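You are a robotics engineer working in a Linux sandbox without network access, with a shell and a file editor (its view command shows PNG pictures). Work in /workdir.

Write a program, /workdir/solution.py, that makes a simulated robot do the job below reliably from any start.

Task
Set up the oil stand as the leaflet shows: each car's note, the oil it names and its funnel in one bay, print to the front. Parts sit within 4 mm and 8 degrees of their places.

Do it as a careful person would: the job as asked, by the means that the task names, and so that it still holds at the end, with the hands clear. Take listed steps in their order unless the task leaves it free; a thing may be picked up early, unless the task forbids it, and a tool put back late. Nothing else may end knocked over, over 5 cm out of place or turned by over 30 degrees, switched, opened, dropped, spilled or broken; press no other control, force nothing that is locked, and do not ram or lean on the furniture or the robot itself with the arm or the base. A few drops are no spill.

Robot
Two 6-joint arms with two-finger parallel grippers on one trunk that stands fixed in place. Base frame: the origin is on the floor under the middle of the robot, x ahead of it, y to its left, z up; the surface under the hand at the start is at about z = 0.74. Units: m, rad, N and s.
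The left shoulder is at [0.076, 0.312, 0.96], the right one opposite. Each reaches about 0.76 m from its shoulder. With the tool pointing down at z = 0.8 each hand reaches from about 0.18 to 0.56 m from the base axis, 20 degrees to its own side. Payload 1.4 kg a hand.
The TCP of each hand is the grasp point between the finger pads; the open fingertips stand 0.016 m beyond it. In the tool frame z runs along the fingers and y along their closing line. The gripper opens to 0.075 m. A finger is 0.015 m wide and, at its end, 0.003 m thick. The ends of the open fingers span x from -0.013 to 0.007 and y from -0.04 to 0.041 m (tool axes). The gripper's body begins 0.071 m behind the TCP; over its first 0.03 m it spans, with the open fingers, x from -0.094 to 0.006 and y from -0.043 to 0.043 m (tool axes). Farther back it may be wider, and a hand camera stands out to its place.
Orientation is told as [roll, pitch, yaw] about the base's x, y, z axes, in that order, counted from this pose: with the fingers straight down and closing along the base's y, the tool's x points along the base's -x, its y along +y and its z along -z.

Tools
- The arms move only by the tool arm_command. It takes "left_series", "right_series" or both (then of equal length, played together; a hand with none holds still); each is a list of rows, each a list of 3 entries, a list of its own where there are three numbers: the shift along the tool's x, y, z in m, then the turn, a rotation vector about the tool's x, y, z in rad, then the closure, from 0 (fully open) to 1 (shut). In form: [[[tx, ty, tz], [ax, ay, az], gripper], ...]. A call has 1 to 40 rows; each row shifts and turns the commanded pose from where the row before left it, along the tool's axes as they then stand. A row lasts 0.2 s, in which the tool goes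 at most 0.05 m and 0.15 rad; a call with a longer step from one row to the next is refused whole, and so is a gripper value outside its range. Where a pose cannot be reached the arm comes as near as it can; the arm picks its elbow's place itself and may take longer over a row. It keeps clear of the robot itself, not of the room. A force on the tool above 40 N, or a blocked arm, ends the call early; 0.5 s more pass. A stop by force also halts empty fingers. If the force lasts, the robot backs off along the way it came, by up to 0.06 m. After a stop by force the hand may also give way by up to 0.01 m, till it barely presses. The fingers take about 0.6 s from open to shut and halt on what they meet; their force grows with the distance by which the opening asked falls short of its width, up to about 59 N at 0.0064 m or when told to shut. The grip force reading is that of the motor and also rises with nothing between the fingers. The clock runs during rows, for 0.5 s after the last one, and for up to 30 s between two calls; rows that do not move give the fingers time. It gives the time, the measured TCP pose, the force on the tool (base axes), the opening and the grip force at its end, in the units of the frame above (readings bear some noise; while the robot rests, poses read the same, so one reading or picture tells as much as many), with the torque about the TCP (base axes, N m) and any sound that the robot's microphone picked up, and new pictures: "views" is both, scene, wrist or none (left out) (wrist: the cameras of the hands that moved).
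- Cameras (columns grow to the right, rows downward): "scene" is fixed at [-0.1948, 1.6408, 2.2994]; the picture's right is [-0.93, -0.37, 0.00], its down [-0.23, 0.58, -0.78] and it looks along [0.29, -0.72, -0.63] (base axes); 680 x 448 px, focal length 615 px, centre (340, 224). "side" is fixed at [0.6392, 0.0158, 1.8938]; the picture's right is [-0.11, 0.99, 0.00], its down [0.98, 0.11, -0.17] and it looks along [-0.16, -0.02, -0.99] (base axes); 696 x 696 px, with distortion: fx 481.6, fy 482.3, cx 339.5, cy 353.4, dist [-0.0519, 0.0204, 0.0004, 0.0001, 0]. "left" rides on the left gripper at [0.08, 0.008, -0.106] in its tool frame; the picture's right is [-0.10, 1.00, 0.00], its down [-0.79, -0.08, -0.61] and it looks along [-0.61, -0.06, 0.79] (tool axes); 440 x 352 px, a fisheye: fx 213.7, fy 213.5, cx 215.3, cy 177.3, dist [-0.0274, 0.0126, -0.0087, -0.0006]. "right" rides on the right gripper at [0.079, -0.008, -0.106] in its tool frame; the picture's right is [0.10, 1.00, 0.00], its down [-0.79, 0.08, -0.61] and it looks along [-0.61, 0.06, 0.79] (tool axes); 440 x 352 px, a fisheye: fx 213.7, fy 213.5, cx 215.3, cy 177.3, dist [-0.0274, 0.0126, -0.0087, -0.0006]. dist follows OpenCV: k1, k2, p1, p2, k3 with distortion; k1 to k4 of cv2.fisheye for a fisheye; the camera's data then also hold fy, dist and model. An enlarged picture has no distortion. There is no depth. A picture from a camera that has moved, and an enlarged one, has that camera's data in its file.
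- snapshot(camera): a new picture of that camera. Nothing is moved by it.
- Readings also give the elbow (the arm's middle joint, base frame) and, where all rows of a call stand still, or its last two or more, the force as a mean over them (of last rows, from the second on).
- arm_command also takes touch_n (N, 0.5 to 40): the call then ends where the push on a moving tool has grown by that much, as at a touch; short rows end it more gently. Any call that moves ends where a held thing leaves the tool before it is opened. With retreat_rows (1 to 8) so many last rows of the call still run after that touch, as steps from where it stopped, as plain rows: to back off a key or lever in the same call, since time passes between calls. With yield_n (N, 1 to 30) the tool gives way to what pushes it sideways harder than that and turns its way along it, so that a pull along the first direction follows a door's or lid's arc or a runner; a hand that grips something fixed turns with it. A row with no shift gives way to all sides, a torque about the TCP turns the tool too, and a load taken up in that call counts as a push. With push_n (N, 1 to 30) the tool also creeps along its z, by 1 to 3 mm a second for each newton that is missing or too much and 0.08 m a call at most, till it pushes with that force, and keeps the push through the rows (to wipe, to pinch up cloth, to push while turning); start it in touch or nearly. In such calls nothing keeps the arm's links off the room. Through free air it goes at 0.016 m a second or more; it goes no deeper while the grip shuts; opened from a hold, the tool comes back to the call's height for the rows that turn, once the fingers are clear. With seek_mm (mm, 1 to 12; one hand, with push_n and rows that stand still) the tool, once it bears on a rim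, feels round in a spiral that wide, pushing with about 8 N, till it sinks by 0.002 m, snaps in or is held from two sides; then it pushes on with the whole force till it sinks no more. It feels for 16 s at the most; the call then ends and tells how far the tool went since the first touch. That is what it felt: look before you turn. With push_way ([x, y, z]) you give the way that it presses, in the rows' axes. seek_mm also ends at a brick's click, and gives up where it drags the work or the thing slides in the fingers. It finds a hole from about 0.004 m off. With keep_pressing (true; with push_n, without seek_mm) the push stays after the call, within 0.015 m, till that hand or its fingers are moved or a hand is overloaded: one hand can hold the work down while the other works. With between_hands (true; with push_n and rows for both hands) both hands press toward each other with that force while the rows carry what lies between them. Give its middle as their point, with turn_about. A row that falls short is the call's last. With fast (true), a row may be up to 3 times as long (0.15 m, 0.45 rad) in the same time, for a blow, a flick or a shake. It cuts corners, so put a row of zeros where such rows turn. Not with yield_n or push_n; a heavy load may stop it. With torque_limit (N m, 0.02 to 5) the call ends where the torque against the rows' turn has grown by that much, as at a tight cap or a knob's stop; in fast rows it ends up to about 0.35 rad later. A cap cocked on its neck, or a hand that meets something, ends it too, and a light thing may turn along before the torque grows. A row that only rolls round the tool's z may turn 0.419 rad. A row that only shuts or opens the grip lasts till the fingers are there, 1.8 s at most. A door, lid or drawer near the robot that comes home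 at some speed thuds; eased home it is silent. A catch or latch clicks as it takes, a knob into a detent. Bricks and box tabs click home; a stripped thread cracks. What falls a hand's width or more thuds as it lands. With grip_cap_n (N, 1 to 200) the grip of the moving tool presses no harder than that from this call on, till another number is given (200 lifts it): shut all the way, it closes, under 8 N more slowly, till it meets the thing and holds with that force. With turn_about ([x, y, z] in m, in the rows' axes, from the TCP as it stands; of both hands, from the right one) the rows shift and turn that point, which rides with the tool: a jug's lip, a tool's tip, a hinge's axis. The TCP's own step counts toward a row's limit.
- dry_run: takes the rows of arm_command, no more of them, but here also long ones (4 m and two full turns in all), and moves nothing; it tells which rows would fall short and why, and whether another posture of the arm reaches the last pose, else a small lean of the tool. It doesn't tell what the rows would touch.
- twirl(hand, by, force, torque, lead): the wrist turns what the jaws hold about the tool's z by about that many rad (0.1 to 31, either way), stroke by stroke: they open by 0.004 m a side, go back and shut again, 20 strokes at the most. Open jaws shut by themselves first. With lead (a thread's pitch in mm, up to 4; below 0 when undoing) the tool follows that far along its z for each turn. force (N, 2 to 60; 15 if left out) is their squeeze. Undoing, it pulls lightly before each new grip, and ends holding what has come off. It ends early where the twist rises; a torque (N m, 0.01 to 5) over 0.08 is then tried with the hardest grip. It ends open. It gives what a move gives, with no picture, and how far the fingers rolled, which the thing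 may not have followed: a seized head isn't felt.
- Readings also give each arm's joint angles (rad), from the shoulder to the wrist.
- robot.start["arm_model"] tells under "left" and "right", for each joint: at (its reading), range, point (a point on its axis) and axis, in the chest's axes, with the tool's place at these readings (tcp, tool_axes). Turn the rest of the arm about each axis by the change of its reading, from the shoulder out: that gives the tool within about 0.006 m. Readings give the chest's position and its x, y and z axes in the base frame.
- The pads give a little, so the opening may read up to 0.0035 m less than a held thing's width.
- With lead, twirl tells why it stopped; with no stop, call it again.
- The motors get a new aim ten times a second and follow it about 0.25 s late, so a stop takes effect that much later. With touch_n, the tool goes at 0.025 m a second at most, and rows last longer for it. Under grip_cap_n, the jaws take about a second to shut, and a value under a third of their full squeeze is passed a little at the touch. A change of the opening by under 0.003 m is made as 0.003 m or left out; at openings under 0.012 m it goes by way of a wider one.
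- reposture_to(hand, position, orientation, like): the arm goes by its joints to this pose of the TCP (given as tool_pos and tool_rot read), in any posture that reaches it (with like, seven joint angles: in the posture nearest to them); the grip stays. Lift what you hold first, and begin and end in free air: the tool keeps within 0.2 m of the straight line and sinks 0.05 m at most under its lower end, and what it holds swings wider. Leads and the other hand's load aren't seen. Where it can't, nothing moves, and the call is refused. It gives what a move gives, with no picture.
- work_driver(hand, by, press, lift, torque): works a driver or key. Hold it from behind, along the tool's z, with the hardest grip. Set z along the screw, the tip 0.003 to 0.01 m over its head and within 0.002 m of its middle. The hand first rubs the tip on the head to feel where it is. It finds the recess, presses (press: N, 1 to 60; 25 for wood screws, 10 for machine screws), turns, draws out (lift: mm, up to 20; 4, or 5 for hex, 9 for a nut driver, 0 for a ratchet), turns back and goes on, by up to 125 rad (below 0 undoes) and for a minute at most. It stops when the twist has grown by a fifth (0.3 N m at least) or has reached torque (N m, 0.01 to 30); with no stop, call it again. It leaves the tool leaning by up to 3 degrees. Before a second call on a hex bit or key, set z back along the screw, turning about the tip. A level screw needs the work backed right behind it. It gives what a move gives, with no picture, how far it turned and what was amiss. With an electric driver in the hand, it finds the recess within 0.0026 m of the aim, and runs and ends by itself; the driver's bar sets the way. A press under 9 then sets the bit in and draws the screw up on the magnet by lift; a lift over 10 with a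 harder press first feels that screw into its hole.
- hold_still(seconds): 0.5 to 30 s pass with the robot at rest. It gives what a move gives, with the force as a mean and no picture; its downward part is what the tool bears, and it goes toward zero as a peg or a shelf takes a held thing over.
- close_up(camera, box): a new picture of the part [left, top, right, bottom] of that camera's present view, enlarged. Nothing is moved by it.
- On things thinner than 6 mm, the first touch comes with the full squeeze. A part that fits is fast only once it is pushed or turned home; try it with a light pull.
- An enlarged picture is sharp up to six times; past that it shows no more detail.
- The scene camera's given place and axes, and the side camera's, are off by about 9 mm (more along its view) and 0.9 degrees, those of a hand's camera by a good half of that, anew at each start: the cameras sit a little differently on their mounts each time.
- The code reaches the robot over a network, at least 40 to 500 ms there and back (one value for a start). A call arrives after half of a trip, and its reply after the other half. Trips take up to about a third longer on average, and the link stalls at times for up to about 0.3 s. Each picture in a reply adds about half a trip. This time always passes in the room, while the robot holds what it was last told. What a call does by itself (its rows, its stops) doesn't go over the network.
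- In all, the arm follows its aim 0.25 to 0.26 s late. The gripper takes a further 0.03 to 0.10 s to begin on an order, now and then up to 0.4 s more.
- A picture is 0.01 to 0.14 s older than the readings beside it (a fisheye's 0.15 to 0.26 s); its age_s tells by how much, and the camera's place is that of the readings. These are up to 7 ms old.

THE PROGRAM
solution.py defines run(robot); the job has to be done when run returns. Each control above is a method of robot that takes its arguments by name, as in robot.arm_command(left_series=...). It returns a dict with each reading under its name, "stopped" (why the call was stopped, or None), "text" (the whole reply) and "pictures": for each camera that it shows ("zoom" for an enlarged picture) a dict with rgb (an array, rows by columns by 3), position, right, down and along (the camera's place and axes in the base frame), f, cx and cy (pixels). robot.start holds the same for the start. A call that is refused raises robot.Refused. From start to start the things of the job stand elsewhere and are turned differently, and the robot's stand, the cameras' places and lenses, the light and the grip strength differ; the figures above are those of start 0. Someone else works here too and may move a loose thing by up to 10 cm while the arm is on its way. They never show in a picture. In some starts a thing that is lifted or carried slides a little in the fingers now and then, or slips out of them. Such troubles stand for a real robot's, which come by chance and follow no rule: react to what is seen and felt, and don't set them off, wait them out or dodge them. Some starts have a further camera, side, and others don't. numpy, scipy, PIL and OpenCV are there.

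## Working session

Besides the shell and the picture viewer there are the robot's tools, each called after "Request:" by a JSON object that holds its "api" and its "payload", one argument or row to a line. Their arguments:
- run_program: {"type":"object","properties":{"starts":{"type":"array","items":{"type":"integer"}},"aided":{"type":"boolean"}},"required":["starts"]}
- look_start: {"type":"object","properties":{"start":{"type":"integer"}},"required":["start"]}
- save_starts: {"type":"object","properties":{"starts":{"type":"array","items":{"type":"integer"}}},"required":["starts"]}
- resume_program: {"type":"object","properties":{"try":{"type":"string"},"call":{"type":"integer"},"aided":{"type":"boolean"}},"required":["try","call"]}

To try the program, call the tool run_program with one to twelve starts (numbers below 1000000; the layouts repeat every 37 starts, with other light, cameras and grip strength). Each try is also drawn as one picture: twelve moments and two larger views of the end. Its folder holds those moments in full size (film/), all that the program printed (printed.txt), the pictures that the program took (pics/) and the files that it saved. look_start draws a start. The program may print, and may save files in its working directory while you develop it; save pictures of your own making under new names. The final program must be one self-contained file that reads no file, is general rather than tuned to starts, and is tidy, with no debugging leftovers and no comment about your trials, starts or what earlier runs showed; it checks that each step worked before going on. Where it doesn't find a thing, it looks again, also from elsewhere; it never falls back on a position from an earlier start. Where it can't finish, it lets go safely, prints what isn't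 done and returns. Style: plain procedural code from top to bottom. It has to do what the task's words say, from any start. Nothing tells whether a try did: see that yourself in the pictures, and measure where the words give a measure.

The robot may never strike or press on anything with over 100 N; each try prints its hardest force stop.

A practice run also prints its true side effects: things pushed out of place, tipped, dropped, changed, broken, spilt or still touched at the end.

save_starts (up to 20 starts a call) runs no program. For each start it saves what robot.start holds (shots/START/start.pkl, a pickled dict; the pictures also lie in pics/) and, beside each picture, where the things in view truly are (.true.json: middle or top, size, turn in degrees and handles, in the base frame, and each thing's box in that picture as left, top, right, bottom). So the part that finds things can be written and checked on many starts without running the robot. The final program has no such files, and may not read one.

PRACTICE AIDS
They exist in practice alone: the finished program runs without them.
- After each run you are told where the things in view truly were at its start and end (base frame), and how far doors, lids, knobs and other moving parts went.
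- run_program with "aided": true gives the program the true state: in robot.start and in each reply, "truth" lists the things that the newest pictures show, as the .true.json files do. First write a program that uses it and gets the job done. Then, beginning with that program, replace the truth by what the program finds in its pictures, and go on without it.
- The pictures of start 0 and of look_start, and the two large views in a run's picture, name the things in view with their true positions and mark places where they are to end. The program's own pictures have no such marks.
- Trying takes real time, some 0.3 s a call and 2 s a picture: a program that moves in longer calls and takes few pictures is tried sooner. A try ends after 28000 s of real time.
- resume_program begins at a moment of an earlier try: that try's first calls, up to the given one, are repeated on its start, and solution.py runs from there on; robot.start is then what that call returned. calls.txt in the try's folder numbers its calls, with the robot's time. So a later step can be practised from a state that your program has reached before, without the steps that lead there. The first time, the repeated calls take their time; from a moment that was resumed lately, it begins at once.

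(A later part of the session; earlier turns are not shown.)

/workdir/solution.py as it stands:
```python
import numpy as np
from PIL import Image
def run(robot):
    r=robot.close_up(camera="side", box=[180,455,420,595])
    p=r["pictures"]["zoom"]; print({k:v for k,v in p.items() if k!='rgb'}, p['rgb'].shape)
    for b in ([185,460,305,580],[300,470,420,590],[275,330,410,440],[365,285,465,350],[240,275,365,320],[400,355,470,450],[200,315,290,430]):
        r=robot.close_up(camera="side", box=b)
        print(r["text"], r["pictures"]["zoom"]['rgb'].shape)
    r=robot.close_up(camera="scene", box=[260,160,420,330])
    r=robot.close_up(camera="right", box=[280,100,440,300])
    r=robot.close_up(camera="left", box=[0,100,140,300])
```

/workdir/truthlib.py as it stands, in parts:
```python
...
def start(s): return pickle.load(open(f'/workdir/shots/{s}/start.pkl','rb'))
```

View /workdir/v/a.png

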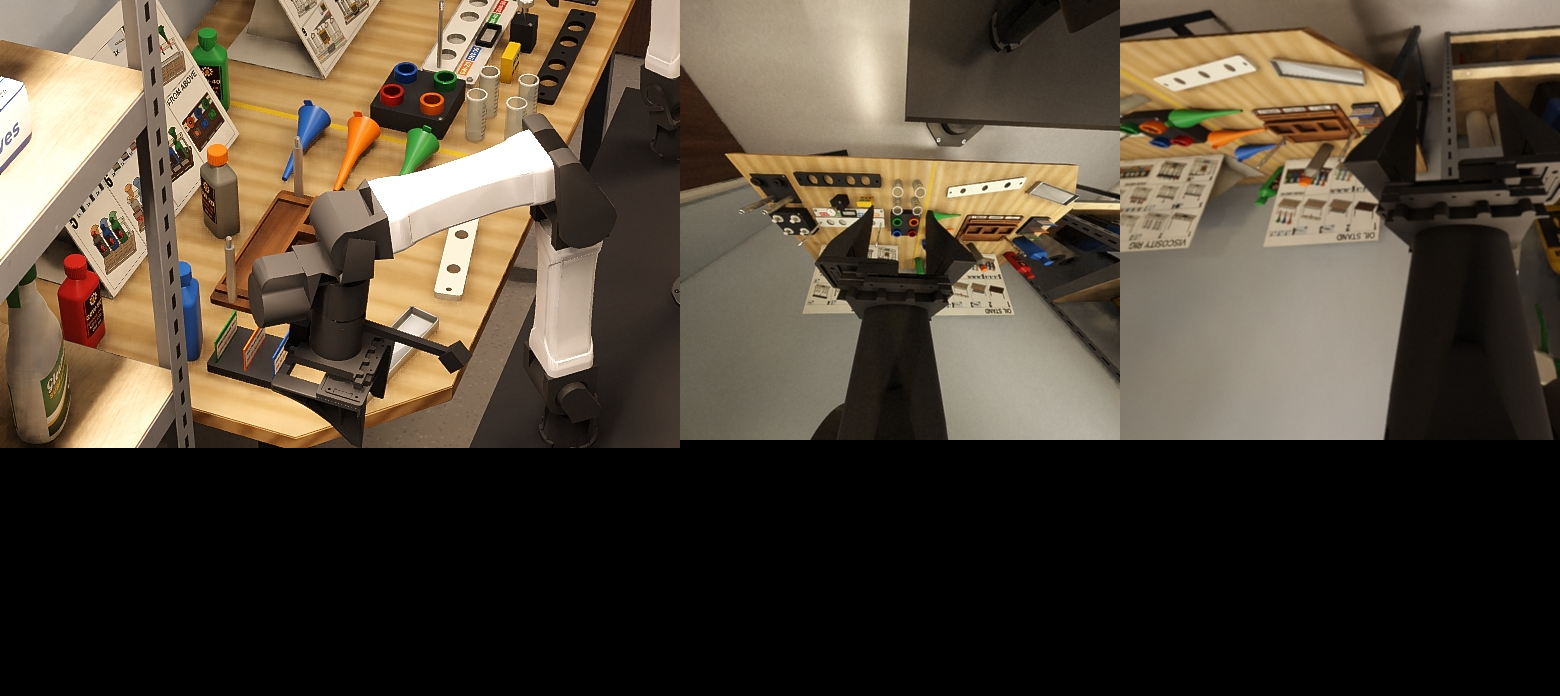

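```bash
cd /workdir; cat > kin0.py <<'E'
import numpy as np
from scipy.spatial.transform import Rotation as Rot
R0=np.diag([-1.,1,-1])
def rv(v): return Rot.from_rotvec(v).as_matrix()
def logr(R): return Rot.from_matrix(R).as_rotvec()
def pose(R,p):
    T=np.eye(4);T[:3,:3]=R;T[:3,3]=p;return T
def inv(T): return pose(T[:3,:3].T,-T[:3,:3].T@T[:3,3])
def read_pose(r,h): return pose(Rot.from_euler('xyz',r[h+'_tool_rot']).as_matrix()@R0,r[h+'_tool_pos'])
def read_q(r,h): return np.array(r[h+'_joint angles'])[[0,1,3,4,5,6]]
class Arm:
    def __init__(s,st,h):
        m=st['arm_model'][h]; k=[0,1,3,4,5,6]
        s.at=np.array(m['at'])[k]; s.lim=np.array(m['range'])[k]
        c=np.array(st['chest position'])
        s.pt=np.array(m['point'])[k]+c; s.ax=np.array(m['axis'])[k]; s.ax/=np.linalg.norm(s.ax,axis=1)[:,None]
        U,_,V=np.linalg.svd(np.array(m['tool_axes']).T)
        s.M=pose(U@V,np.array(m['tcp'])+c)
    def chain(s,q):
        T=np.eye(4);P=[];A=[]
        for i in range(6):
            P.append(T[:3,:3]@s.pt[i]+T[:3,3]);A.append(T[:3,:3]@s.ax[i])
            R=rv(s.ax[i]*(q[i]-s.at[i])); T=T@pose(R,s.pt[i]-R@s.pt[i])
        return T@s.M,np.array(P),np.array(A)
    def fk(s,q): return s.chain(q)[0]
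    def ik(s,G,q):
        q=np.array(q,float)
        for it in range(100):
            T,P,A=s.chain(q)
            e=np.r_[G[:3,3]-T[:3,3],0.2*logr(G[:3,:3]@T[:3,:3].T)]
            if np.linalg.norm(e)<1e-6: break
            J=np.vstack([np.cross(A,T[:3,3]-P).T,0.2*A.T])
            d=J.T@np.linalg.solve(J@J.T+1e-4*np.eye(6),e)
            q=np.clip(q+d*min(1,0.3/np.abs(d).max()),s.lim[:,0],s.lim[:,1])
        return q,np.linalg.norm(e)
def tool(p,yaw=0,tilt=0,az=0):
    "tilt: degrees of tool z from straight down toward azimuth az; yaw about vertical before tilting"
    a=np.radians(az)
    return pose(rv(np.radians(tilt)*np.array([np.sin(a),-np.cos(a),0]))@rv([0,0,np.radians(yaw)])@R0,p)
E
python -c "
from kin0 import *; from truthlib import *
np.set_printoptions(precision=4,suppress=True)
for s in [0,1,2]:
  st=start(s)
  for h in ['left','right']:
    a=Arm(st,h); T,P,A=a.chain([0,0,np.pi/2,np.pi/2,np.pi/2,0]); print(h);print(np.c_[P,A]);print(T)
st=start(0)
for h in ['left','right']:
    p=st['pictures'][h]; C=pose(np.c_[p['right'],p['down'],p['along']],p['position']); print(inv(Arm(st,h).M)@C)
"
```

```text
left
[[ 0.0602  0.3     0.919   0.      0.     -1.    ]
 [ 0.0802  0.2999  0.9599  0.      1.      0.    ]
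 [ 0.0801  0.3     1.2239  0.      1.      0.    ]
 [ 0.3252  0.3     1.2839  0.      1.     -0.    ]
 [ 0.3647  0.3     1.2099  1.      0.0001 -0.    ]
 [ 0.3253  0.3     1.1746 -0.      0.0001  1.    ]]
[[-1.      0.     -0.      0.2812]
 [ 0.      1.     -0.      0.2999]
 [ 0.     -0.     -1.      1.0436]
 [ 0.      0.      0.      1.    ]]
right
[[ 0.0602 -0.3     0.919   0.      0.      1.    ]
 [ 0.0802 -0.3     0.9599  0.      1.      0.    ]
 [ 0.0802 -0.3     1.2239  0.      1.     -0.    ]
 [ 0.3252 -0.3     1.2839  0.      1.     -0.    ]
 [ 0.3647 -0.3     1.2098 -1.      0.0001  0.0002]
 [ 0.3252 -0.3     1.1746 -0.0001 -0.     -1.    ]]
[[-1.     -0.     -0.0002  0.2812]
 [-0.      1.     -0.     -0.3   ]
 [ 0.0002 -0.     -1.      1.0435]
 [ 0.      0.      0.      1.    ]]
left
[[ 0.0599  0.2999  0.919   0.      0.     -1.    ]
 [ 0.0799  0.2999  0.9599 -0.      1.      0.    ]
 [ 0.0799  0.2999  1.2239 -0.      1.     -0.    ]
 [ 0.3249  0.2999  1.2838 -0.      1.     -0.    ]
 [ 0.3644  0.2999  1.2098  1.      0.     -0.0001]
 [ 0.3249  0.2999  1.1745  0.0001 -0.0001  1.    ]]
[[-1.     -0.     -0.0001  0.2809]
 [-0.      1.      0.0001  0.2999]
 [ 0.0001  0.0001 -1.      1.0436]
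 [ 0.      0.      0.      1.    ]]
right
[[ 0.0599 -0.3001  0.919   0.      0.      1.    ]
 [ 0.0799 -0.3001  0.9599  0.0001  1.      0.    ]
 [ 0.0799 -0.3     1.2239  0.0001  1.     -0.    ]
 [ 0.3249 -0.3001  1.2839  0.0001  1.      0.    ]
 [ 0.3645 -0.3001  1.2099 -1.     -0.      0.    ]
 [ 0.3249 -0.3001  1.1746 -0.     -0.     -1.    ]]
[[-1.      0.0001 -0.      0.2809]
 [ 0.0001  1.     -0.0001 -0.3001]
 [ 0.     -0.0001 -1.      1.0436]
 [ 0.      0.      0.      1.    ]]
left
[[ 0.0598  0.3001  0.9191  0.      0.     -1.    ]
 [ 0.0798  0.3     0.96    0.      1.      0.    ]
 [ 0.0798  0.3001  1.224   0.      1.     -0.    ]
 [ 0.3248  0.3001  1.284   0.      1.     -0.    ]
 [ 0.3644  0.3001  1.21    1.     -0.     -0.0001]
 [ 0.3248  0.3001  1.1747  0.     -0.      1.    ]]
[[-1.     -0.     -0.      0.2809]
 [-0.      1.      0.      0.3002]
 [ 0.      0.     -1.      1.0437]
 [ 0.      0.      0.      1.    ]]
right
[[ 0.0598 -0.2999  0.9191  0.      0.      1.    ]
 [ 0.0798 -0.2999  0.96    0.      1.      0.    ]
 [ 0.0799 -0.2999  1.224   0.      1.      0.    ]
 [ 0.3249 -0.2999  1.284   0.      1.     -0.    ]
 [ 0.3643 -0.2999  1.21   -1.     -0.     -0.    ]
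 [ 0.3248 -0.2999  1.1747  0.0001  0.     -1.    ]]
[[-1.     -0.      0.0001  0.2808]
 [-0.      1.      0.     -0.2999]
 [-0.0001  0.     -1.      1.0437]
 [ 0.      0.      0.      1.    ]]
[[-0.0981 -0.7877 -0.6082  0.0791]
 [ 0.9952 -0.0775 -0.0601  0.0078]
 [ 0.0002 -0.6112  0.7914 -0.107 ]
 [ 0.      0.      0.      1.    ]]
[[ 0.0975 -0.7877 -0.6083  0.0791]
 [ 0.9952  0.0772  0.0595 -0.0082]
 [ 0.0001 -0.6112  0.7914 -0.1062]
 [ 0.      0.      0.      1.    ]]
```

```bash
cd /workdir; cat > ex_base.py <<'E'
import pickle,time,os
np.set_printoptions(precision=4,suppress=True,linewidth=160)
LOG=[]
S={}
def setup(robot):
    S['robot']=robot; S['last']=robot.start
    for h in ('left','right'):
        S[h]=Arm(robot.start,h) if 'arm_model' in robot.start else None
        S[h+'cmd']=read_pose(robot.start,h); S[h+'q']=read_q(robot.start,h); S[h+'g']=0.
    LOG.append(('start',None,dict(robot.start)))
def rows(h,path,g):
    out=[];T=S[h+'cmd']
    for N in path:
        D=inv(T)@N; out.append([D[:3,3].tolist(),logr(D[:3,:3]).tolist(),g]); T=N
    return out
def send(h,path,g=None,tag='',**kw):
    if g is not None: S[h+'g']=g
    for i in range(0,len(path),40):
        part=path[i:i+40]
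        r=S['robot'].arm_command(**{h+'_series':rows(h,part,S[h+'g'])},**kw)
        S[h+'cmd']=part[-1]; S['last']=r
    M=read_pose(r,h); C=S[h+'cmd']
    S[h+'q']=S[h].ik(C,read_q(r,h))[0]
    print(tag,h,'t',r['clock'],'dp',(M[:3,3]-C[:3,3])*1e3,'dr',np.degrees(logr(M[:3,:3]@C[:3,:3].T)).round(2),'dq',np.degrees(read_q(r,h)-S[h+'q']).round(2),'F',r[h+'_contact_force'],'w',r[h+'_gripper_width'],r['stopped'])
    LOG.append(('move',(h,C,tag),r)); return r
def goj(h,G,g=None,**kw):
    a=S[h]; q0=S[h+'q']; q1,e=a.ik(G,q0)
    if e>1e-3: print('unreachable',e,q1); return
    n=2
    while True:
        path=[a.fk(q0+(q1-q0)*(i+1)/n) for i in range(n)]
        rr=rows(h,path,0)
        if max(np.linalg.norm(x[0]) for x in rr)<0.03 and max(np.linalg.norm(x[1]) for x in rr)<0.12: break
        n+=1
    return send(h,path+[path[-1]]*2,g,**kw)
def gol(h,G,g=None,step=0.02,**kw):
    T=S[h+'cmd']; w=logr(G[:3,:3]@T[:3,:3].T); d=G[:3,3]-T[:3,3]
    n=int(max(np.linalg.norm(d)/step,np.linalg.norm(w)/0.1))+1
    path=[pose(rv(w*(i+1)/n)@T[:3,:3],T[:3,3]+d*(i+1)/n) for i in range(n)]
    return send(h,path+[path[-1]]*2,g,**kw)
def snap(c,tag=''):
    r=S['robot'].snapshot(camera=c); LOG.append(('snap',(c,tag),r)); return r['pictures'][c]
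def zoom(c,box,tag=''):
    r=S['robot'].close_up(camera=c,box=[int(b) for b in box]); LOG.append(('zoom',(c,tag),r)); return r['pictures']['zoom']
def pix(p,X):
    v=np.array([p['right'],p['down'],p['along']])@(np.array(X)-p['position'])
    if p.get('model')=='fisheye':
        r=np.hypot(*v[:2]); th=np.arctan2(r,v[2]); return np.array([p['cx'],p['cy']])+p['f']*th*v[:2]/r
    return np.array([p['cx'],p['cy']])+p['f']*v[:2]/v[2]
def zoomat(c,X,half,tag=''):
    p=S['robot'].start['pictures'][c]; u=pix(p,X); hp=half*p['f']/np.linalg.norm(np.array(X)-p['position'])
    H,W=p['rgb'].shape[:2]
    return zoom(c,[max(0,u[0]-hp),max(0,u[1]-hp),min(W,u[0]+hp),min(H,u[1]+hp)],tag)
def done(): pickle.dump(LOG,open('log.pkl','wb'))
E
cat > ex1.py <<'E'
def run(robot):
    t0=time.time(); print(os.getcwd())
    setup(robot)
    gol('left',tool([0.25,0.40,1.03]))
    h='right'
    goj(h,tool([0.35,-0.2,1.0]))
    goj(h,tool([0.45,0.0,0.97],yaw=0))
    print(S['last']['text'])
    snap(h); zoom(h,[120,20,320,180]); zoom(h,[160,120,280,240])
    print(time.time()-t0)
    gol(h,tool([0.45,0.0,0.90],yaw=0))
    snap(h); zoom(h,[120,20,320,180])
    gol(h,tool([0.45,0.0,0.901],yaw=0))
    gol(h,tool([0.45,0.0,0.903],yaw=0))
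    gol(h,tool([0.45,0.0,0.906],yaw=0))
    gol(h,tool([0.45,0.0,0.910],yaw=0))
    gol(h,tool([0.45,0.002,0.910],yaw=0))
    gol(h,tool([0.45,0.004,0.910],yaw=0))
    gol(h,tool([0.45,0.002,0.910],yaw=0))
    gol(h,tool([0.45,0.000,0.910],yaw=0))
    gol(h,tool([0.45,-0.002,0.910],yaw=0))
    gol(h,tool([0.45,-0.004,0.910],yaw=0))
    gol(h,tool([0.45,-0.008,0.910],yaw=0))
    goj(h,tool([0.47,0.0,0.93],yaw=0,tilt=30,az=0))
    snap(h); zoom(h,[120,20,320,180])
    zoomat('side',[0.43,0,1.0],0.14); zoomat('scene',[0.43,0,1.0],0.14)
    goj(h,tool([0.47,0.0,0.93],yaw=90,tilt=20,az=90))
    snap(h); zoom(h,[120,20,320,180])
    zoomat('side',[0.47,-0.03,1.0],0.14); zoomat('scene',[0.47,-0.03,1.0],0.14)
    goj(h,tool([0.47,0.0,0.93],yaw=90,tilt=20,az=90),g=1)
    goj(h,tool([0.47,0.0,0.93],yaw=90,tilt=20,az=90),g=1)
    snap(h);zoom(h,[160,120,280,240])
    zoomat('side',[0.47,-0.03,1.0],0.14); zoomat('scene',[0.47,-0.03,1.0],0.14)
    print(time.time()-t0)
    done()
E
cat kin0.py ex_base.py ex1.py > solution.py
```

```text
(no output)
```

Request:
{"api": "run_program", "payload": {
  "starts": [2],
  "aided": true
}}

```text
start 2: the program ran to its end; ended at 25 s after 31 calls; force stops 0; side effects: none; picture: runs/004_start2/film.png
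truly, at the start (base frame, m): drip tray middle [0.35, 0.108, 0.749], turned -80.0 degrees; funnel rail middle [0.263, -0.059, 0.746], turned -92.0 degrees; orange oil note middle [0.46, 0.215, 0.768], turned -90.0 degrees; small grey oil bottle middle [0.613, -0.103, 0.813], turned 12.0 degrees; small orange funnel middle [0.495, -0.232, 0.76], turned 33.0 degrees; blue oil note middle [0.418, 0.215, 0.768], turned -90.0 degrees; small blue oil bottle middle [0.609, 0.01, 0.813], turned -99.0 degrees; small blue funnel middle [0.58, -0.232, 0.76], turned 33.0 degrees; green oil note middle [0.502, 0.215, 0.768], turned -90.0 degrees; small green oil bottle middle [0.706, -0.282, 0.813], turned -22.0 degrees; small green funnel middle [0.4, -0.232, 0.76], turned 147.0 degrees; measuring glass middle [0.27, -0.446, 0.782], turned -90.0 degrees; measuring glass middle [0.335, -0.446, 0.782], turned -90.0 degrees; measuring glass middle [0.27, -0.378, 0.782], turned -90.0 degrees; measuring glass middle [0.335, -0.378, 0.782], turned -90.0 degrees; yellow timer middle [0.333, -0.565, 0.766], turned -90.0 degrees
truly, at the end (base frame, m): drip tray middle [0.35, 0.108, 0.749], turned -80.0 degrees; funnel rail middle [0.263, -0.059, 0.746], turned -92.0 degrees; orange oil note middle [0.46, 0.215, 0.768], turned -90.0 degrees; small grey oil bottle middle [0.613, -0.103, 0.813], turned 12.0 degrees; small orange funnel middle [0.495, -0.232, 0.76], turned 33.0 degrees; blue oil note middle [0.418, 0.215, 0.768], turned -90.0 degrees; small blue oil bottle middle [0.609, 0.01, 0.813], turned -99.0 degrees; small blue funnel middle [0.58, -0.232, 0.76], turned 33.0 degrees; green oil note middle [0.502, 0.215, 0.768], turned -90.0 degrees; small green oil bottle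 middle [0.706, -0.282, 0.813], turned -22.0 degrees; small green funnel middle [0.4, -0.232, 0.76], turned 147.0 degrees; spray bottle middle [0.559, 0.57, 1.083], turned -70.0 degrees; orange flow cup middle [0.409, -0.378, 0.771], turned -90.0 degrees; red flow cup middle [0.477, -0.378, 0.771], turned -90.0 degrees; measuring glass middle [0.335, -0.378, 0.782], turned -90.0 degrees; oil stand leaflet middle [0.799, 0.006, 0.873], turned -90.0 degrees
ol_pos: [0.3484, -0.2006, 1.0008]
right_tool_rot: [0.0, 0.0, 0.002]
right_contact_force: [-0.2, 0.0, -0.2]
right_mean force: [-1.45, -0.36, -1.08]
right_torque: [0.0, 0.01, 0.01]
right_gripper_width: 0.075
right_grasp_force: 0.0
right_joint angles: [0.291, 0.293, 0.0, 1.407, 1.443, 1.571, 0.29]
right_elbow: [0.1519, -0.272, 1.213]
right joints allow a turn about the tool's z of: [1.745, -2.443]
chest position: [-0.0002, 0.0001, 0.96]
chest axes: [[1.0, 0.0, 0.0], [0.0, 1.0, 0.0], [0.0, 0.0, 1.0]]
11.054632902145386
 right t 10.0 dp [-21.7 -44.   23.6] dr [0.17 0.11 0.06] dq [ -2.8  -19.25  32.49   1.32  -0.21  -3.14] F [1.6, 0.4, 0.9] w 0.075 None
 right t 11.5 dp [-21.7 -43.9  21.2] dr [0.17 0.11 0.06] dq [ -2.8  -19.13  32.78   0.98  -0.21  -3.14] F [1.5, 1.5, 0.2] w 0.075 None
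 right t 12.7 dp [-23.  -44.7  17.7] dr [0.17 0.17 0.06] dq [ -2.92 -19.52  34.38  -0.11  -0.21  -3.2 ] F [0.1, 0.7, 0.4] w 0.075 None
 right t 13.9 dp [-23.5 -44.8  15.2] dr [0.17 0.17 0.06] dq [ -2.8  -19.31  34.38  -0.22  -0.21  -3.14] F [1.1, -0.1, -0.3] w 0.075 None
 right t 14.8 dp [-23.5 -44.8  11.2] dr [0.17 0.17 0.06] dq [ -2.8  -18.85  34.38  -0.22  -0.21  -3.15] F [1.4, -1.4, -1.1] w 0.075 None
 right t 16.0 dp [-23.3 -46.   12.2] dr [0.29 0.11 0.06] dq [ -2.86 -18.98  34.38   0.18  -0.2   -3.35] F [-0.6, -0.8, -0.7] w 0.075 None
 right t 17.2 dp [-24.  -46.1  12.7] dr [0.29 0.12 0.17] dq [ -2.86 -18.83  34.1    0.41  -0.2   -3.31] F [-0.3, -0.9, -0.2] w 0.075 None
 right t 18.4 dp [-23.6 -44.4  12.7] dr [0.29 0.11 0.06] dq [ -2.74 -18.81  33.98   0.41  -0.2   -3.12] F [-0.6, -0.7, -1.2] w 0.075 None
 right t 19.7 dp [-24.4 -43.7  12.2] dr [ 0.29  0.11 -0.  ] dq [ -2.68 -19.06  34.38  -0.11  -0.21  -2.92] F [0.8, 0.5, -0.1] w 0.075 None
 right t 20.9 dp [-24.8 -43.1  12.9] dr [ 0.29  0.11 -0.  ] dq [ -2.62 -19.12  34.38  -0.62  -0.22  -2.84] F [0.3, 0.5, 0.4] w 0.075 None
 right t 22.1 dp [-24.3 -42.6  12.9] dr [0.29 0.11 0.06] dq [ -2.62 -19.11  34.38  -0.68  -0.22  -2.82] F [0.2, 0.8, 2.0] w 0.075 None
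 right t 23.3 dp [-24.3 -42.7  12.8] dr [0.29 0.11 0.06] dq [ -2.66 -19.23  34.38  -1.83  -0.23  -2.95] F [0.5, 1.1, 0.7] w 0.075 None
unreachable 0.4308309094897449 [0.6945 2.0595 0.0349 1.5359 1.9147 0.6581]
unreachable 0.03916367171857527 [ 0.6061  1.2581  0.0349  1.5359  1.2859 -0.9355]
unreachable 0.03916367171857527 [ 0.6061  1.2581  0.0349  1.5359  1.2859 -0.9355]
unreachable 0.03916367171857527 [ 0.6061  1.2581  0.0349  1.5359  1.2859 -0.9355]
46.62350153923035
```

```bash
ls /workdir/runs/*/
```

```text
/workdir/runs/003_start0/:
calls.txt
film
film.png
pics
printed.txt
solution.py

/workdir/runs/004_start2/:
calls.txt
film
film.png
log.pkl
pics
printed.txt
solution.py
```

```bash
cd /workdir; head -40 runs/004_start2/printed.txt; python -c "
import pickle
L=pickle.load(open('runs/004_start2/log.pkl','rb'))
for l in L[:8]: print(l[0], l[2]['text'] if l[0]=='move' else '', list(l[2].keys()) if l[0]!='move' else '')
"
```

```text
/workdir/runs/004_start2
 left t 3.6 dp [-1.3  1.4  1.7] dr [ 0.8   0.17 -0.  ] dq [ 0.12 -0.19 -0.21  0.31  0.81  0.12] F [0.2, -1.2, -0.5] w 0.075 None
 right t 6.8 dp [-1.5999 -0.6     0.8001] dr [-0.    0.    0.11] dq [ 0.03 -0.43  0.49  0.02  0.01 -0.03] F [-0.2, 0.0, -0.2] w 0.075 None
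unreachable 0.04898163972160517 [0.6029 1.1067 0.1985 1.5359 1.5677 0.6118]
clock: 6.8
left_tool_pos: [0.2487, 0.4014, 1.0318]
left_tool_rot: [0.014, 0.003, 0.0]
left_contact_force: [0.3, -0.7, -0.3]
left_mean force: [-0.13, -0.15, -0.37]
left_torque: [0.02, -0.02, -0.01]
left_gripper_width: 0.075
left_grasp_force: 0.0
left_joint angles: [-0.401, -0.054, 0.0, 1.672, 1.522, 1.585, -0.401]
left_elbow: [0.065, 0.302, 1.2239]
right_tool_pos: [0.3484, -0.2006, 1.0008]
right_tool_rot: [0.0, 0.0, 0.002]
right_contact_force: [-0.2, 0.0, -0.2]
right_mean force: [-1.45, -0.36, -1.08]
right_torque: [0.0, 0.01, 0.01]
right_gripper_width: 0.075
right_grasp_force: 0.0
right_joint angles: [0.291, 0.293, 0.0, 1.407, 1.443, 1.571, 0.29]
right_elbow: [0.1519, -0.272, 1.213]
right joints allow a turn about the tool's z of: [1.745, -2.443]
chest position: [-0.0002, 0.0001, 0.96]
chest axes: [[1.0, 0.0, 0.0], [0.0, 1.0, 0.0], [0.0, 0.0, 1.0]]
11.054632902145386
 right t 10.0 dp [-21.7 -44.   23.6] dr [0.17 0.11 0.06] dq [ -2.8  -19.25  32.49   1.32  -0.21  -3.14] F [1.6, 0.4, 0.9] w 0.075 None
 right t 11.5 dp [-21.7 -43.9  21.2] dr [0.17 0.11 0.06] dq [ -2.8  -19.13  32.78   0.98  -0.21  -3.14] F [1.5, 1.5, 0.2] w 0.075 None
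 right t 12.7 dp [-23.  -44.7  17.7] dr [0.17 0.17 0.06] dq [ -2.92 -19.52  34.38  -0.11  -0.21  -3.2 ] F [0.1, 0.7, 0.4] w 0.075 None
 right t 13.9 dp [-23.5 -44.8  15.2] dr [0.17 0.17 0.06] dq [ -2.8  -19.31  34.38  -0.22  -0.21  -3.14] F [1.1, -0.1, -0.3] w 0.075 None
 right t 14.8 dp [-23.5 -44.8  11.2] dr [0.17 0.17 0.06] dq [ -2.8  -18.85  34.38  -0.22  -0.21  -3.15] F [1.4, -1.4, -1.1] w 0.075 None
 right t 16.0 dp [-23.3 -46.   12.2] dr [0.29 0.11 0.06] dq [ -2.86 -18.98  34.38   0.18  -0.2   -3.35] F [-0.6, -0.8, -0.7] w 0.075 None
 right t 17.2 dp [-24.  -46.1  12.7] dr [0.29 0.12 0.17] dq [ -2.86 -18.83  34.1    0.41  -0.2   -3.31] F [-0.3, -0.9, -0.2] w 0.075 None
 right t 18.4 dp [-23.6 -44.4  12.7] dr [0.29 0.11 0.06] dq [ -2.74 -18.81  33.98   0.41  -0.2   -3.12] F [-0.6, -0.7, -1.2] w 0.075 None
 right t 19.7 dp [-24.4 -43.7  12.2] dr [ 0.29  0.11 -0.  ] dq [ -2.68 -19.06  34.38  -0.11  -0.21  -2.92] F [0.8, 0.5, -0.1] w 0.075 None
 right t 20.9 dp [-24.8 -43.1  12.9] dr [ 0.29  0.11 -0.  ] dq [ -2.62 -19.12  34.38  -0.62  -0.22  -2.84] F [0.3, 0.5, 0.4] w 0.075 None
 right t 22.1 dp [-24.3 -42.6  12.9] dr [0.29 0.11 0.06] dq [ -2.62 -19.11  34.38  -0.68  -0.22  -2.82] F [0.2, 0.8, 2.0] w 0.075 None
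 right t 23.3 dp [-24.3 -42.7  12.8] dr [0.29 0.11 0.06] dq [ -2.66 -19.23  34.38  -1.83  -0.23  -2.95] F [0.5, 1.1, 0.7] w 0.075 None
unreachable 0.4308309094897449 [0.6945 2.0595 0.0349 1.5359 1.9147 0.6581]
start  ['stopped', 'text', 'clock', 'left_tool_pos', 'left_tool_rot', 'left_contact_force', 'left_torque', 'left_gripper_width', 'left_grasp_force', 'left_joint angles', 'left_elbow', 'right_tool_pos', 'right_tool_rot', 'right_contact_force', 'right_torque', 'right_gripper_width', 'right_grasp_force', 'right_joint angles', 'right_elbow', 'chest position', 'chest axes', 'truth', 'pictures', 'arm_model']
move clock: 3.6
left_tool_pos: [0.2487, 0.4014, 1.0317]
left_tool_rot: [0.014, 0.003, 0.0]
left_contact_force: [0.2, -1.2, -0.5]
left_mean force: [-0.9, -0.24, -0.66]
left_torque: [0.0, -0.04, -0.01]
left_gripper_width: 0.075
left_grasp_force: 0.1
left_joint angles: [-0.401, -0.054, 0.0, 1.672, 1.522, 1.585, -0.401]
left_elbow: [0.065, 0.302, 1.2239]
right_tool_pos: [0.2643, -0.4629, 1.0112]
right_tool_rot: [-0.018, 0.004, -0.005]
right_contact_force: [-0.2, -0.9, -0.6]
right_mean force: [-0.29, -0.22, 0.08]
right_torque: [0.03, 0.01, -0.01]
right_gripper_width: 0.075
right_grasp_force: 0.0
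right_joint angles: [-0.572, 0.094, 0.0, 1.604, 1.436, 1.587, -0.567]
right_elbow: [0.0981, -0.3239, 1.223]
left joints allow a turn about the tool's z of: [0.873, -1.92]
chest position: [-0.0002, 0.0001, 0.96]
chest axes: [[1.0, 0.0, 0.0], [0.0, 1.0, 0.0], [0.0, 0.0, 1.0]] 
move clock: 6.8
left_tool_pos: [0.2487, 0.4014, 1.0318]
left_tool_rot: [0.014, 0.003, 0.0]
left_contact_force: [0.3, -0.7, -0.3]
left_mean force: [-0.13, -0.15, -0.37]
left_torque: [0.02, -0.02, -0.01]
left_gripper_width: 0.075
left_grasp_force: 0.0
left_joint angles: [-0.401, -0.054, 0.0, 1.672, 1.522, 1.585, -0.401]
left_elbow: [0.065, 0.302, 1.2239]
right_tool_pos: [0.3484, -0.2006, 1.0008]
right_tool_rot: [0.0, 0.0, 0.002]
right_contact_force: [-0.2, 0.0, -0.2]
right_mean force: [-1.45, -0.36, -1.08]
right_torque: [0.0, 0.01, 0.01]
right_gripper_width: 0.075
right_grasp_force: 0.0
right_joint angles: [0.291, 0.293, 0.0, 1.407, 1.443, 1.571, 0.29]
right_elbow: [0.1519, -0.272, 1.213]
right joints allow a turn about the tool's z of: [1.745, -2.443]
chest position: [-0.0002, 0.0001, 0.96]
chest axes: [[1.0, 0.0, 0.0], [0.0, 1.0, 0.0], [0.0, 0.0, 1.0]] 
snap  ['stopped', 'text', 'taken', 'truth', 'pictures']
zoom  ['stopped', 'text', '1.56 times; it has an f, cx and cy of its own', 'truth', 'pictures']
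zoom  ['stopped', 'text', '3.43 times; it has an f, cx and cy of its own', 'truth', 'pictures']
move clock: 10.0
left_tool_pos: [0.2488, 0.4015, 1.0318]
left_tool_rot: [0.014, 0.003, 0.0]
left_contact_force: [0.3, -0.4, -0.2]
left_torque: [0.0, 0.02, 0.01]
left_gripper_width: 0.075
left_grasp_force: 0.0
left_joint angles: [-0.401, -0.054, 0.0, 1.672, 1.522, 1.585, -0.401]
left_elbow: [0.065, 0.302, 1.2239]
right_tool_pos: [0.4283, -0.044, 0.9236]
right_tool_rot: [0.003, 0.002, 0.001]
right_contact_force: [1.6, 0.4, 0.9]
right_torque: [-0.01, 0.04, 0.02]
right_gripper_width: 0.075
right_grasp_force: 0.2
right_joint angles: [0.555, 0.981, 0.0, 0.602, 1.559, 1.566, 0.553]
right_elbow: [0.2641, -0.1741, 1.1071]
right hand out of reach, approached as far as the arm can: row 11 (row 11: joint 4 at its end (1 is at the shoulder); short by 0.016 m and 0.0 rad)
right joints allow a turn about the tool's z of: [1.396, 0.0]
chest position: [-0.0002, 0.0001, 0.96]
chest axes: [[1.0, 0.0, 0.0], [0.0, 1.0, 0.0], [0.0, 0.0, 1.0]] 
snap  ['stopped', 'text', 'taken', 'truth', 'pictures']
```

```bash
cd /workdir; cat > mont.py <<'E'
import sys
from PIL import Image,ImageDraw
def mont(files,out,cols=3,size=None):
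    ims=[Image.open(f).convert('RGB') for f in files]
    if size: ims=[i.resize((size,int(size*i.size[1]/i.size[0])),Image.LANCZOS) for i in ims]
    w=max(i.size[0] for i in ims);h=max(i.size[1] for i in ims)
    o=Image.new('RGB',(w*min(cols,len(ims)),h*((len(ims)+cols-1)//cols)))
    for k,i in enumerate(ims):
        ImageDraw.Draw(i).text((3,3),files[k].split('/')[-1][:-4],fill=(255,0,255),font_size=14); o.paste(i,(w*(k%cols),h*(k//cols)))
    o.save(out)
if __name__=='__main__':
    mont(sys.argv[3:],'/workdir/v/m.png',int(sys.argv[1]),int(sys.argv[2]) or None)
E
ls runs/004_start2/pics/*.png; python mont.py 4 500 runs/004_start2/pics/00[1-9]*.png runs/004_start2/pics/01*.png
```

```text
runs/004_start2/pics/000_left.png
runs/004_start2/pics/000_right.png
runs/004_start2/pics/000_scene.png
runs/004_start2/pics/000_side.png
runs/004_start2/pics/004_right.png
runs/004_start2/pics/005_zoom.png
runs/004_start2/pics/006_zoom.png
runs/004_start2/pics/008_right.png
runs/004_start2/pics/009_zoom.png
runs/004_start2/pics/023_right.png
runs/004_start2/pics/025_zoom.png
runs/004_start2/pics/026_zoom.png
runs/004_start2/pics/027_zoom.png
runs/004_start2/pics/028_right.png
runs/004_start2/pics/029_zoom.png
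runs/004_start2/pics/030_zoom.png
runs/004_start2/pics/031_zoom.png
runs/004_start2/pics/032_right.png
runs/004_start2/pics/033_zoom.png
runs/004_start2/pics/034_zoom.png
runs/004_start2/pics/035_zoom.pngTraceback (most recent call last):
  File "/workdir/mont.py", line 12, in <module>
    mont(sys.argv[3:],'/workdir/v/m.png',int(sys.argv[1]),int(sys.argv[2]) or None)
    ~~~~^^^^^^^^^^^^^^^^^^^^^^^^^^^^^^^^^^^^^^^^^^^^^^^^^^^^^^^^^^^^^^^^^^^^^^^^^^^
  File "/workdir/mont.py", line 4, in mont
    ims=[Image.open(f).convert('RGB') for f in files]
         ~~~~~~~~~~^^^
    fp = builtins.open(filename, "rb")
FileNotFoundError: [Errno 2] No such file or directory: 'runs/004_start2/pics/01*.png'
```

View /workdir/v/m.png

```text
The path /workdir/v/m.png does not exist. Please provide a valid path.
```

```bash
cd /workdir; python mont.py 4 480 runs/004_start2/pics/0{04,05,06,08,09,26,27,32,33}*.png
```

```text
(no output)
```

View /workdir/v/m.png

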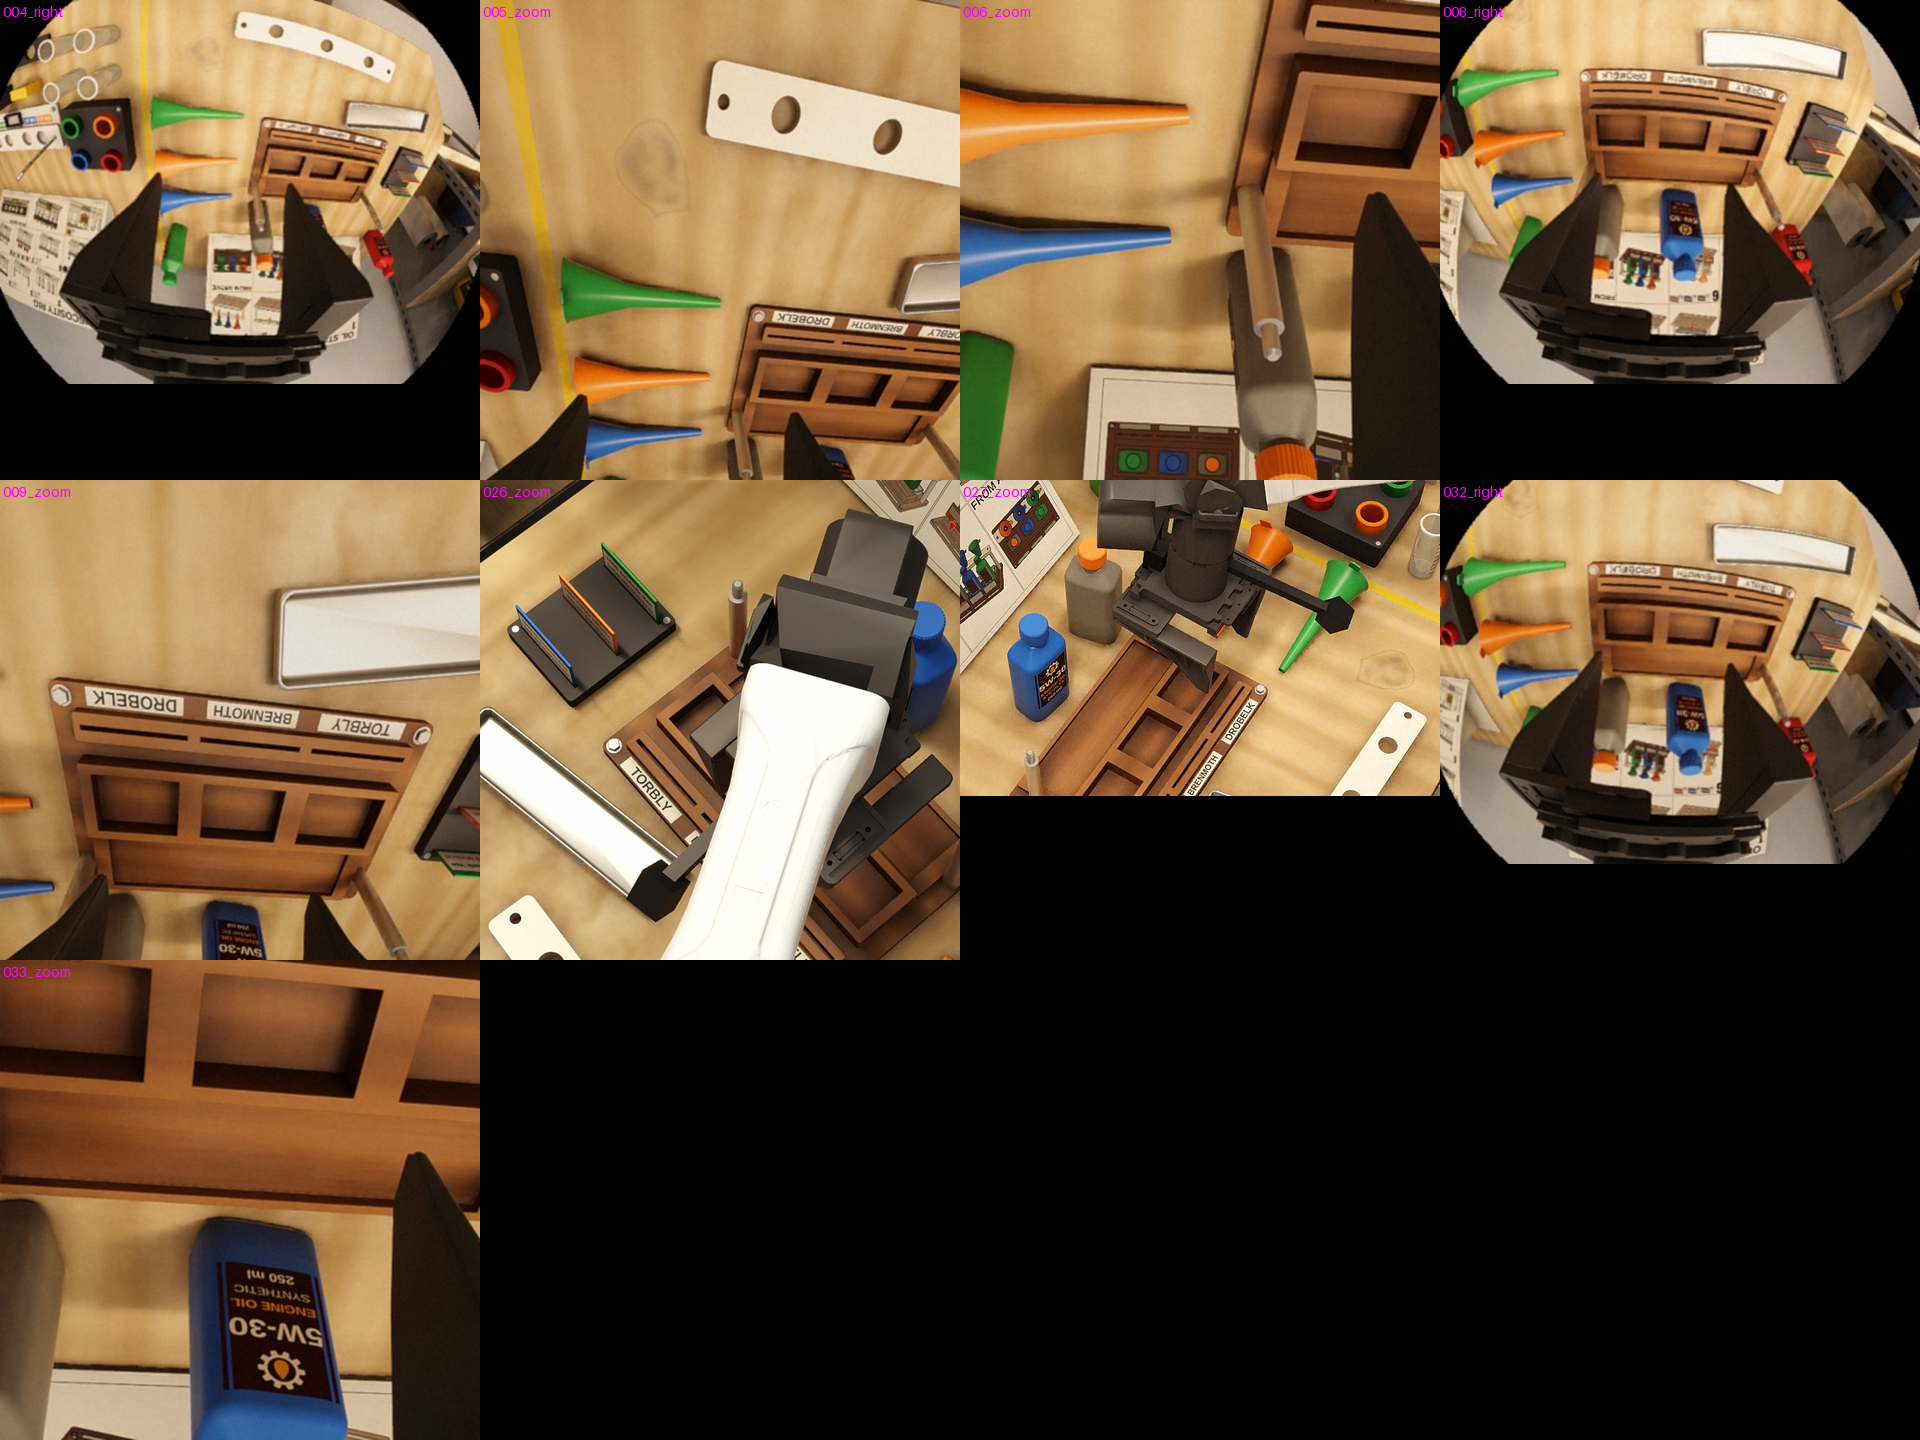

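```bash
cd /workdir; cat > ex2.py <<'E'
def run(robot):
    setup(robot)
    T={t['name']:t for t in robot.start['truth']} if isinstance(robot.start['truth'],list) else None
    if T is None: print(robot.start['truth']); return
    n=np.array(T['orange oil note']['centre'])
    for h,y in (('left',0.42),('right',-0.42)):
        if abs(S[h+'cmd'][1,3])<0.3: goj(h,tool([0.22,y,1.02]))
    for c in ('side','scene'):
        zoomat(c,[n[0]+0.02,n[1]-0.215,0.78],0.16,'stand')
        zoomat(c,[n[0],n[1],0.77],0.07,'notes')
        zoomat(c,[n[0]+0.035,n[1]-0.447,0.76],0.13,'funnels')
        for k in ('drip tray','funnel rail','small grey oil bottle'):
            zoomat(c,T[k]['centre'],0.13 if 'oil' not in k else 0.08,k)
    done()
E
cat kin0.py ex_base.py ex2.py > solution.py
```

```text
(no output)
```

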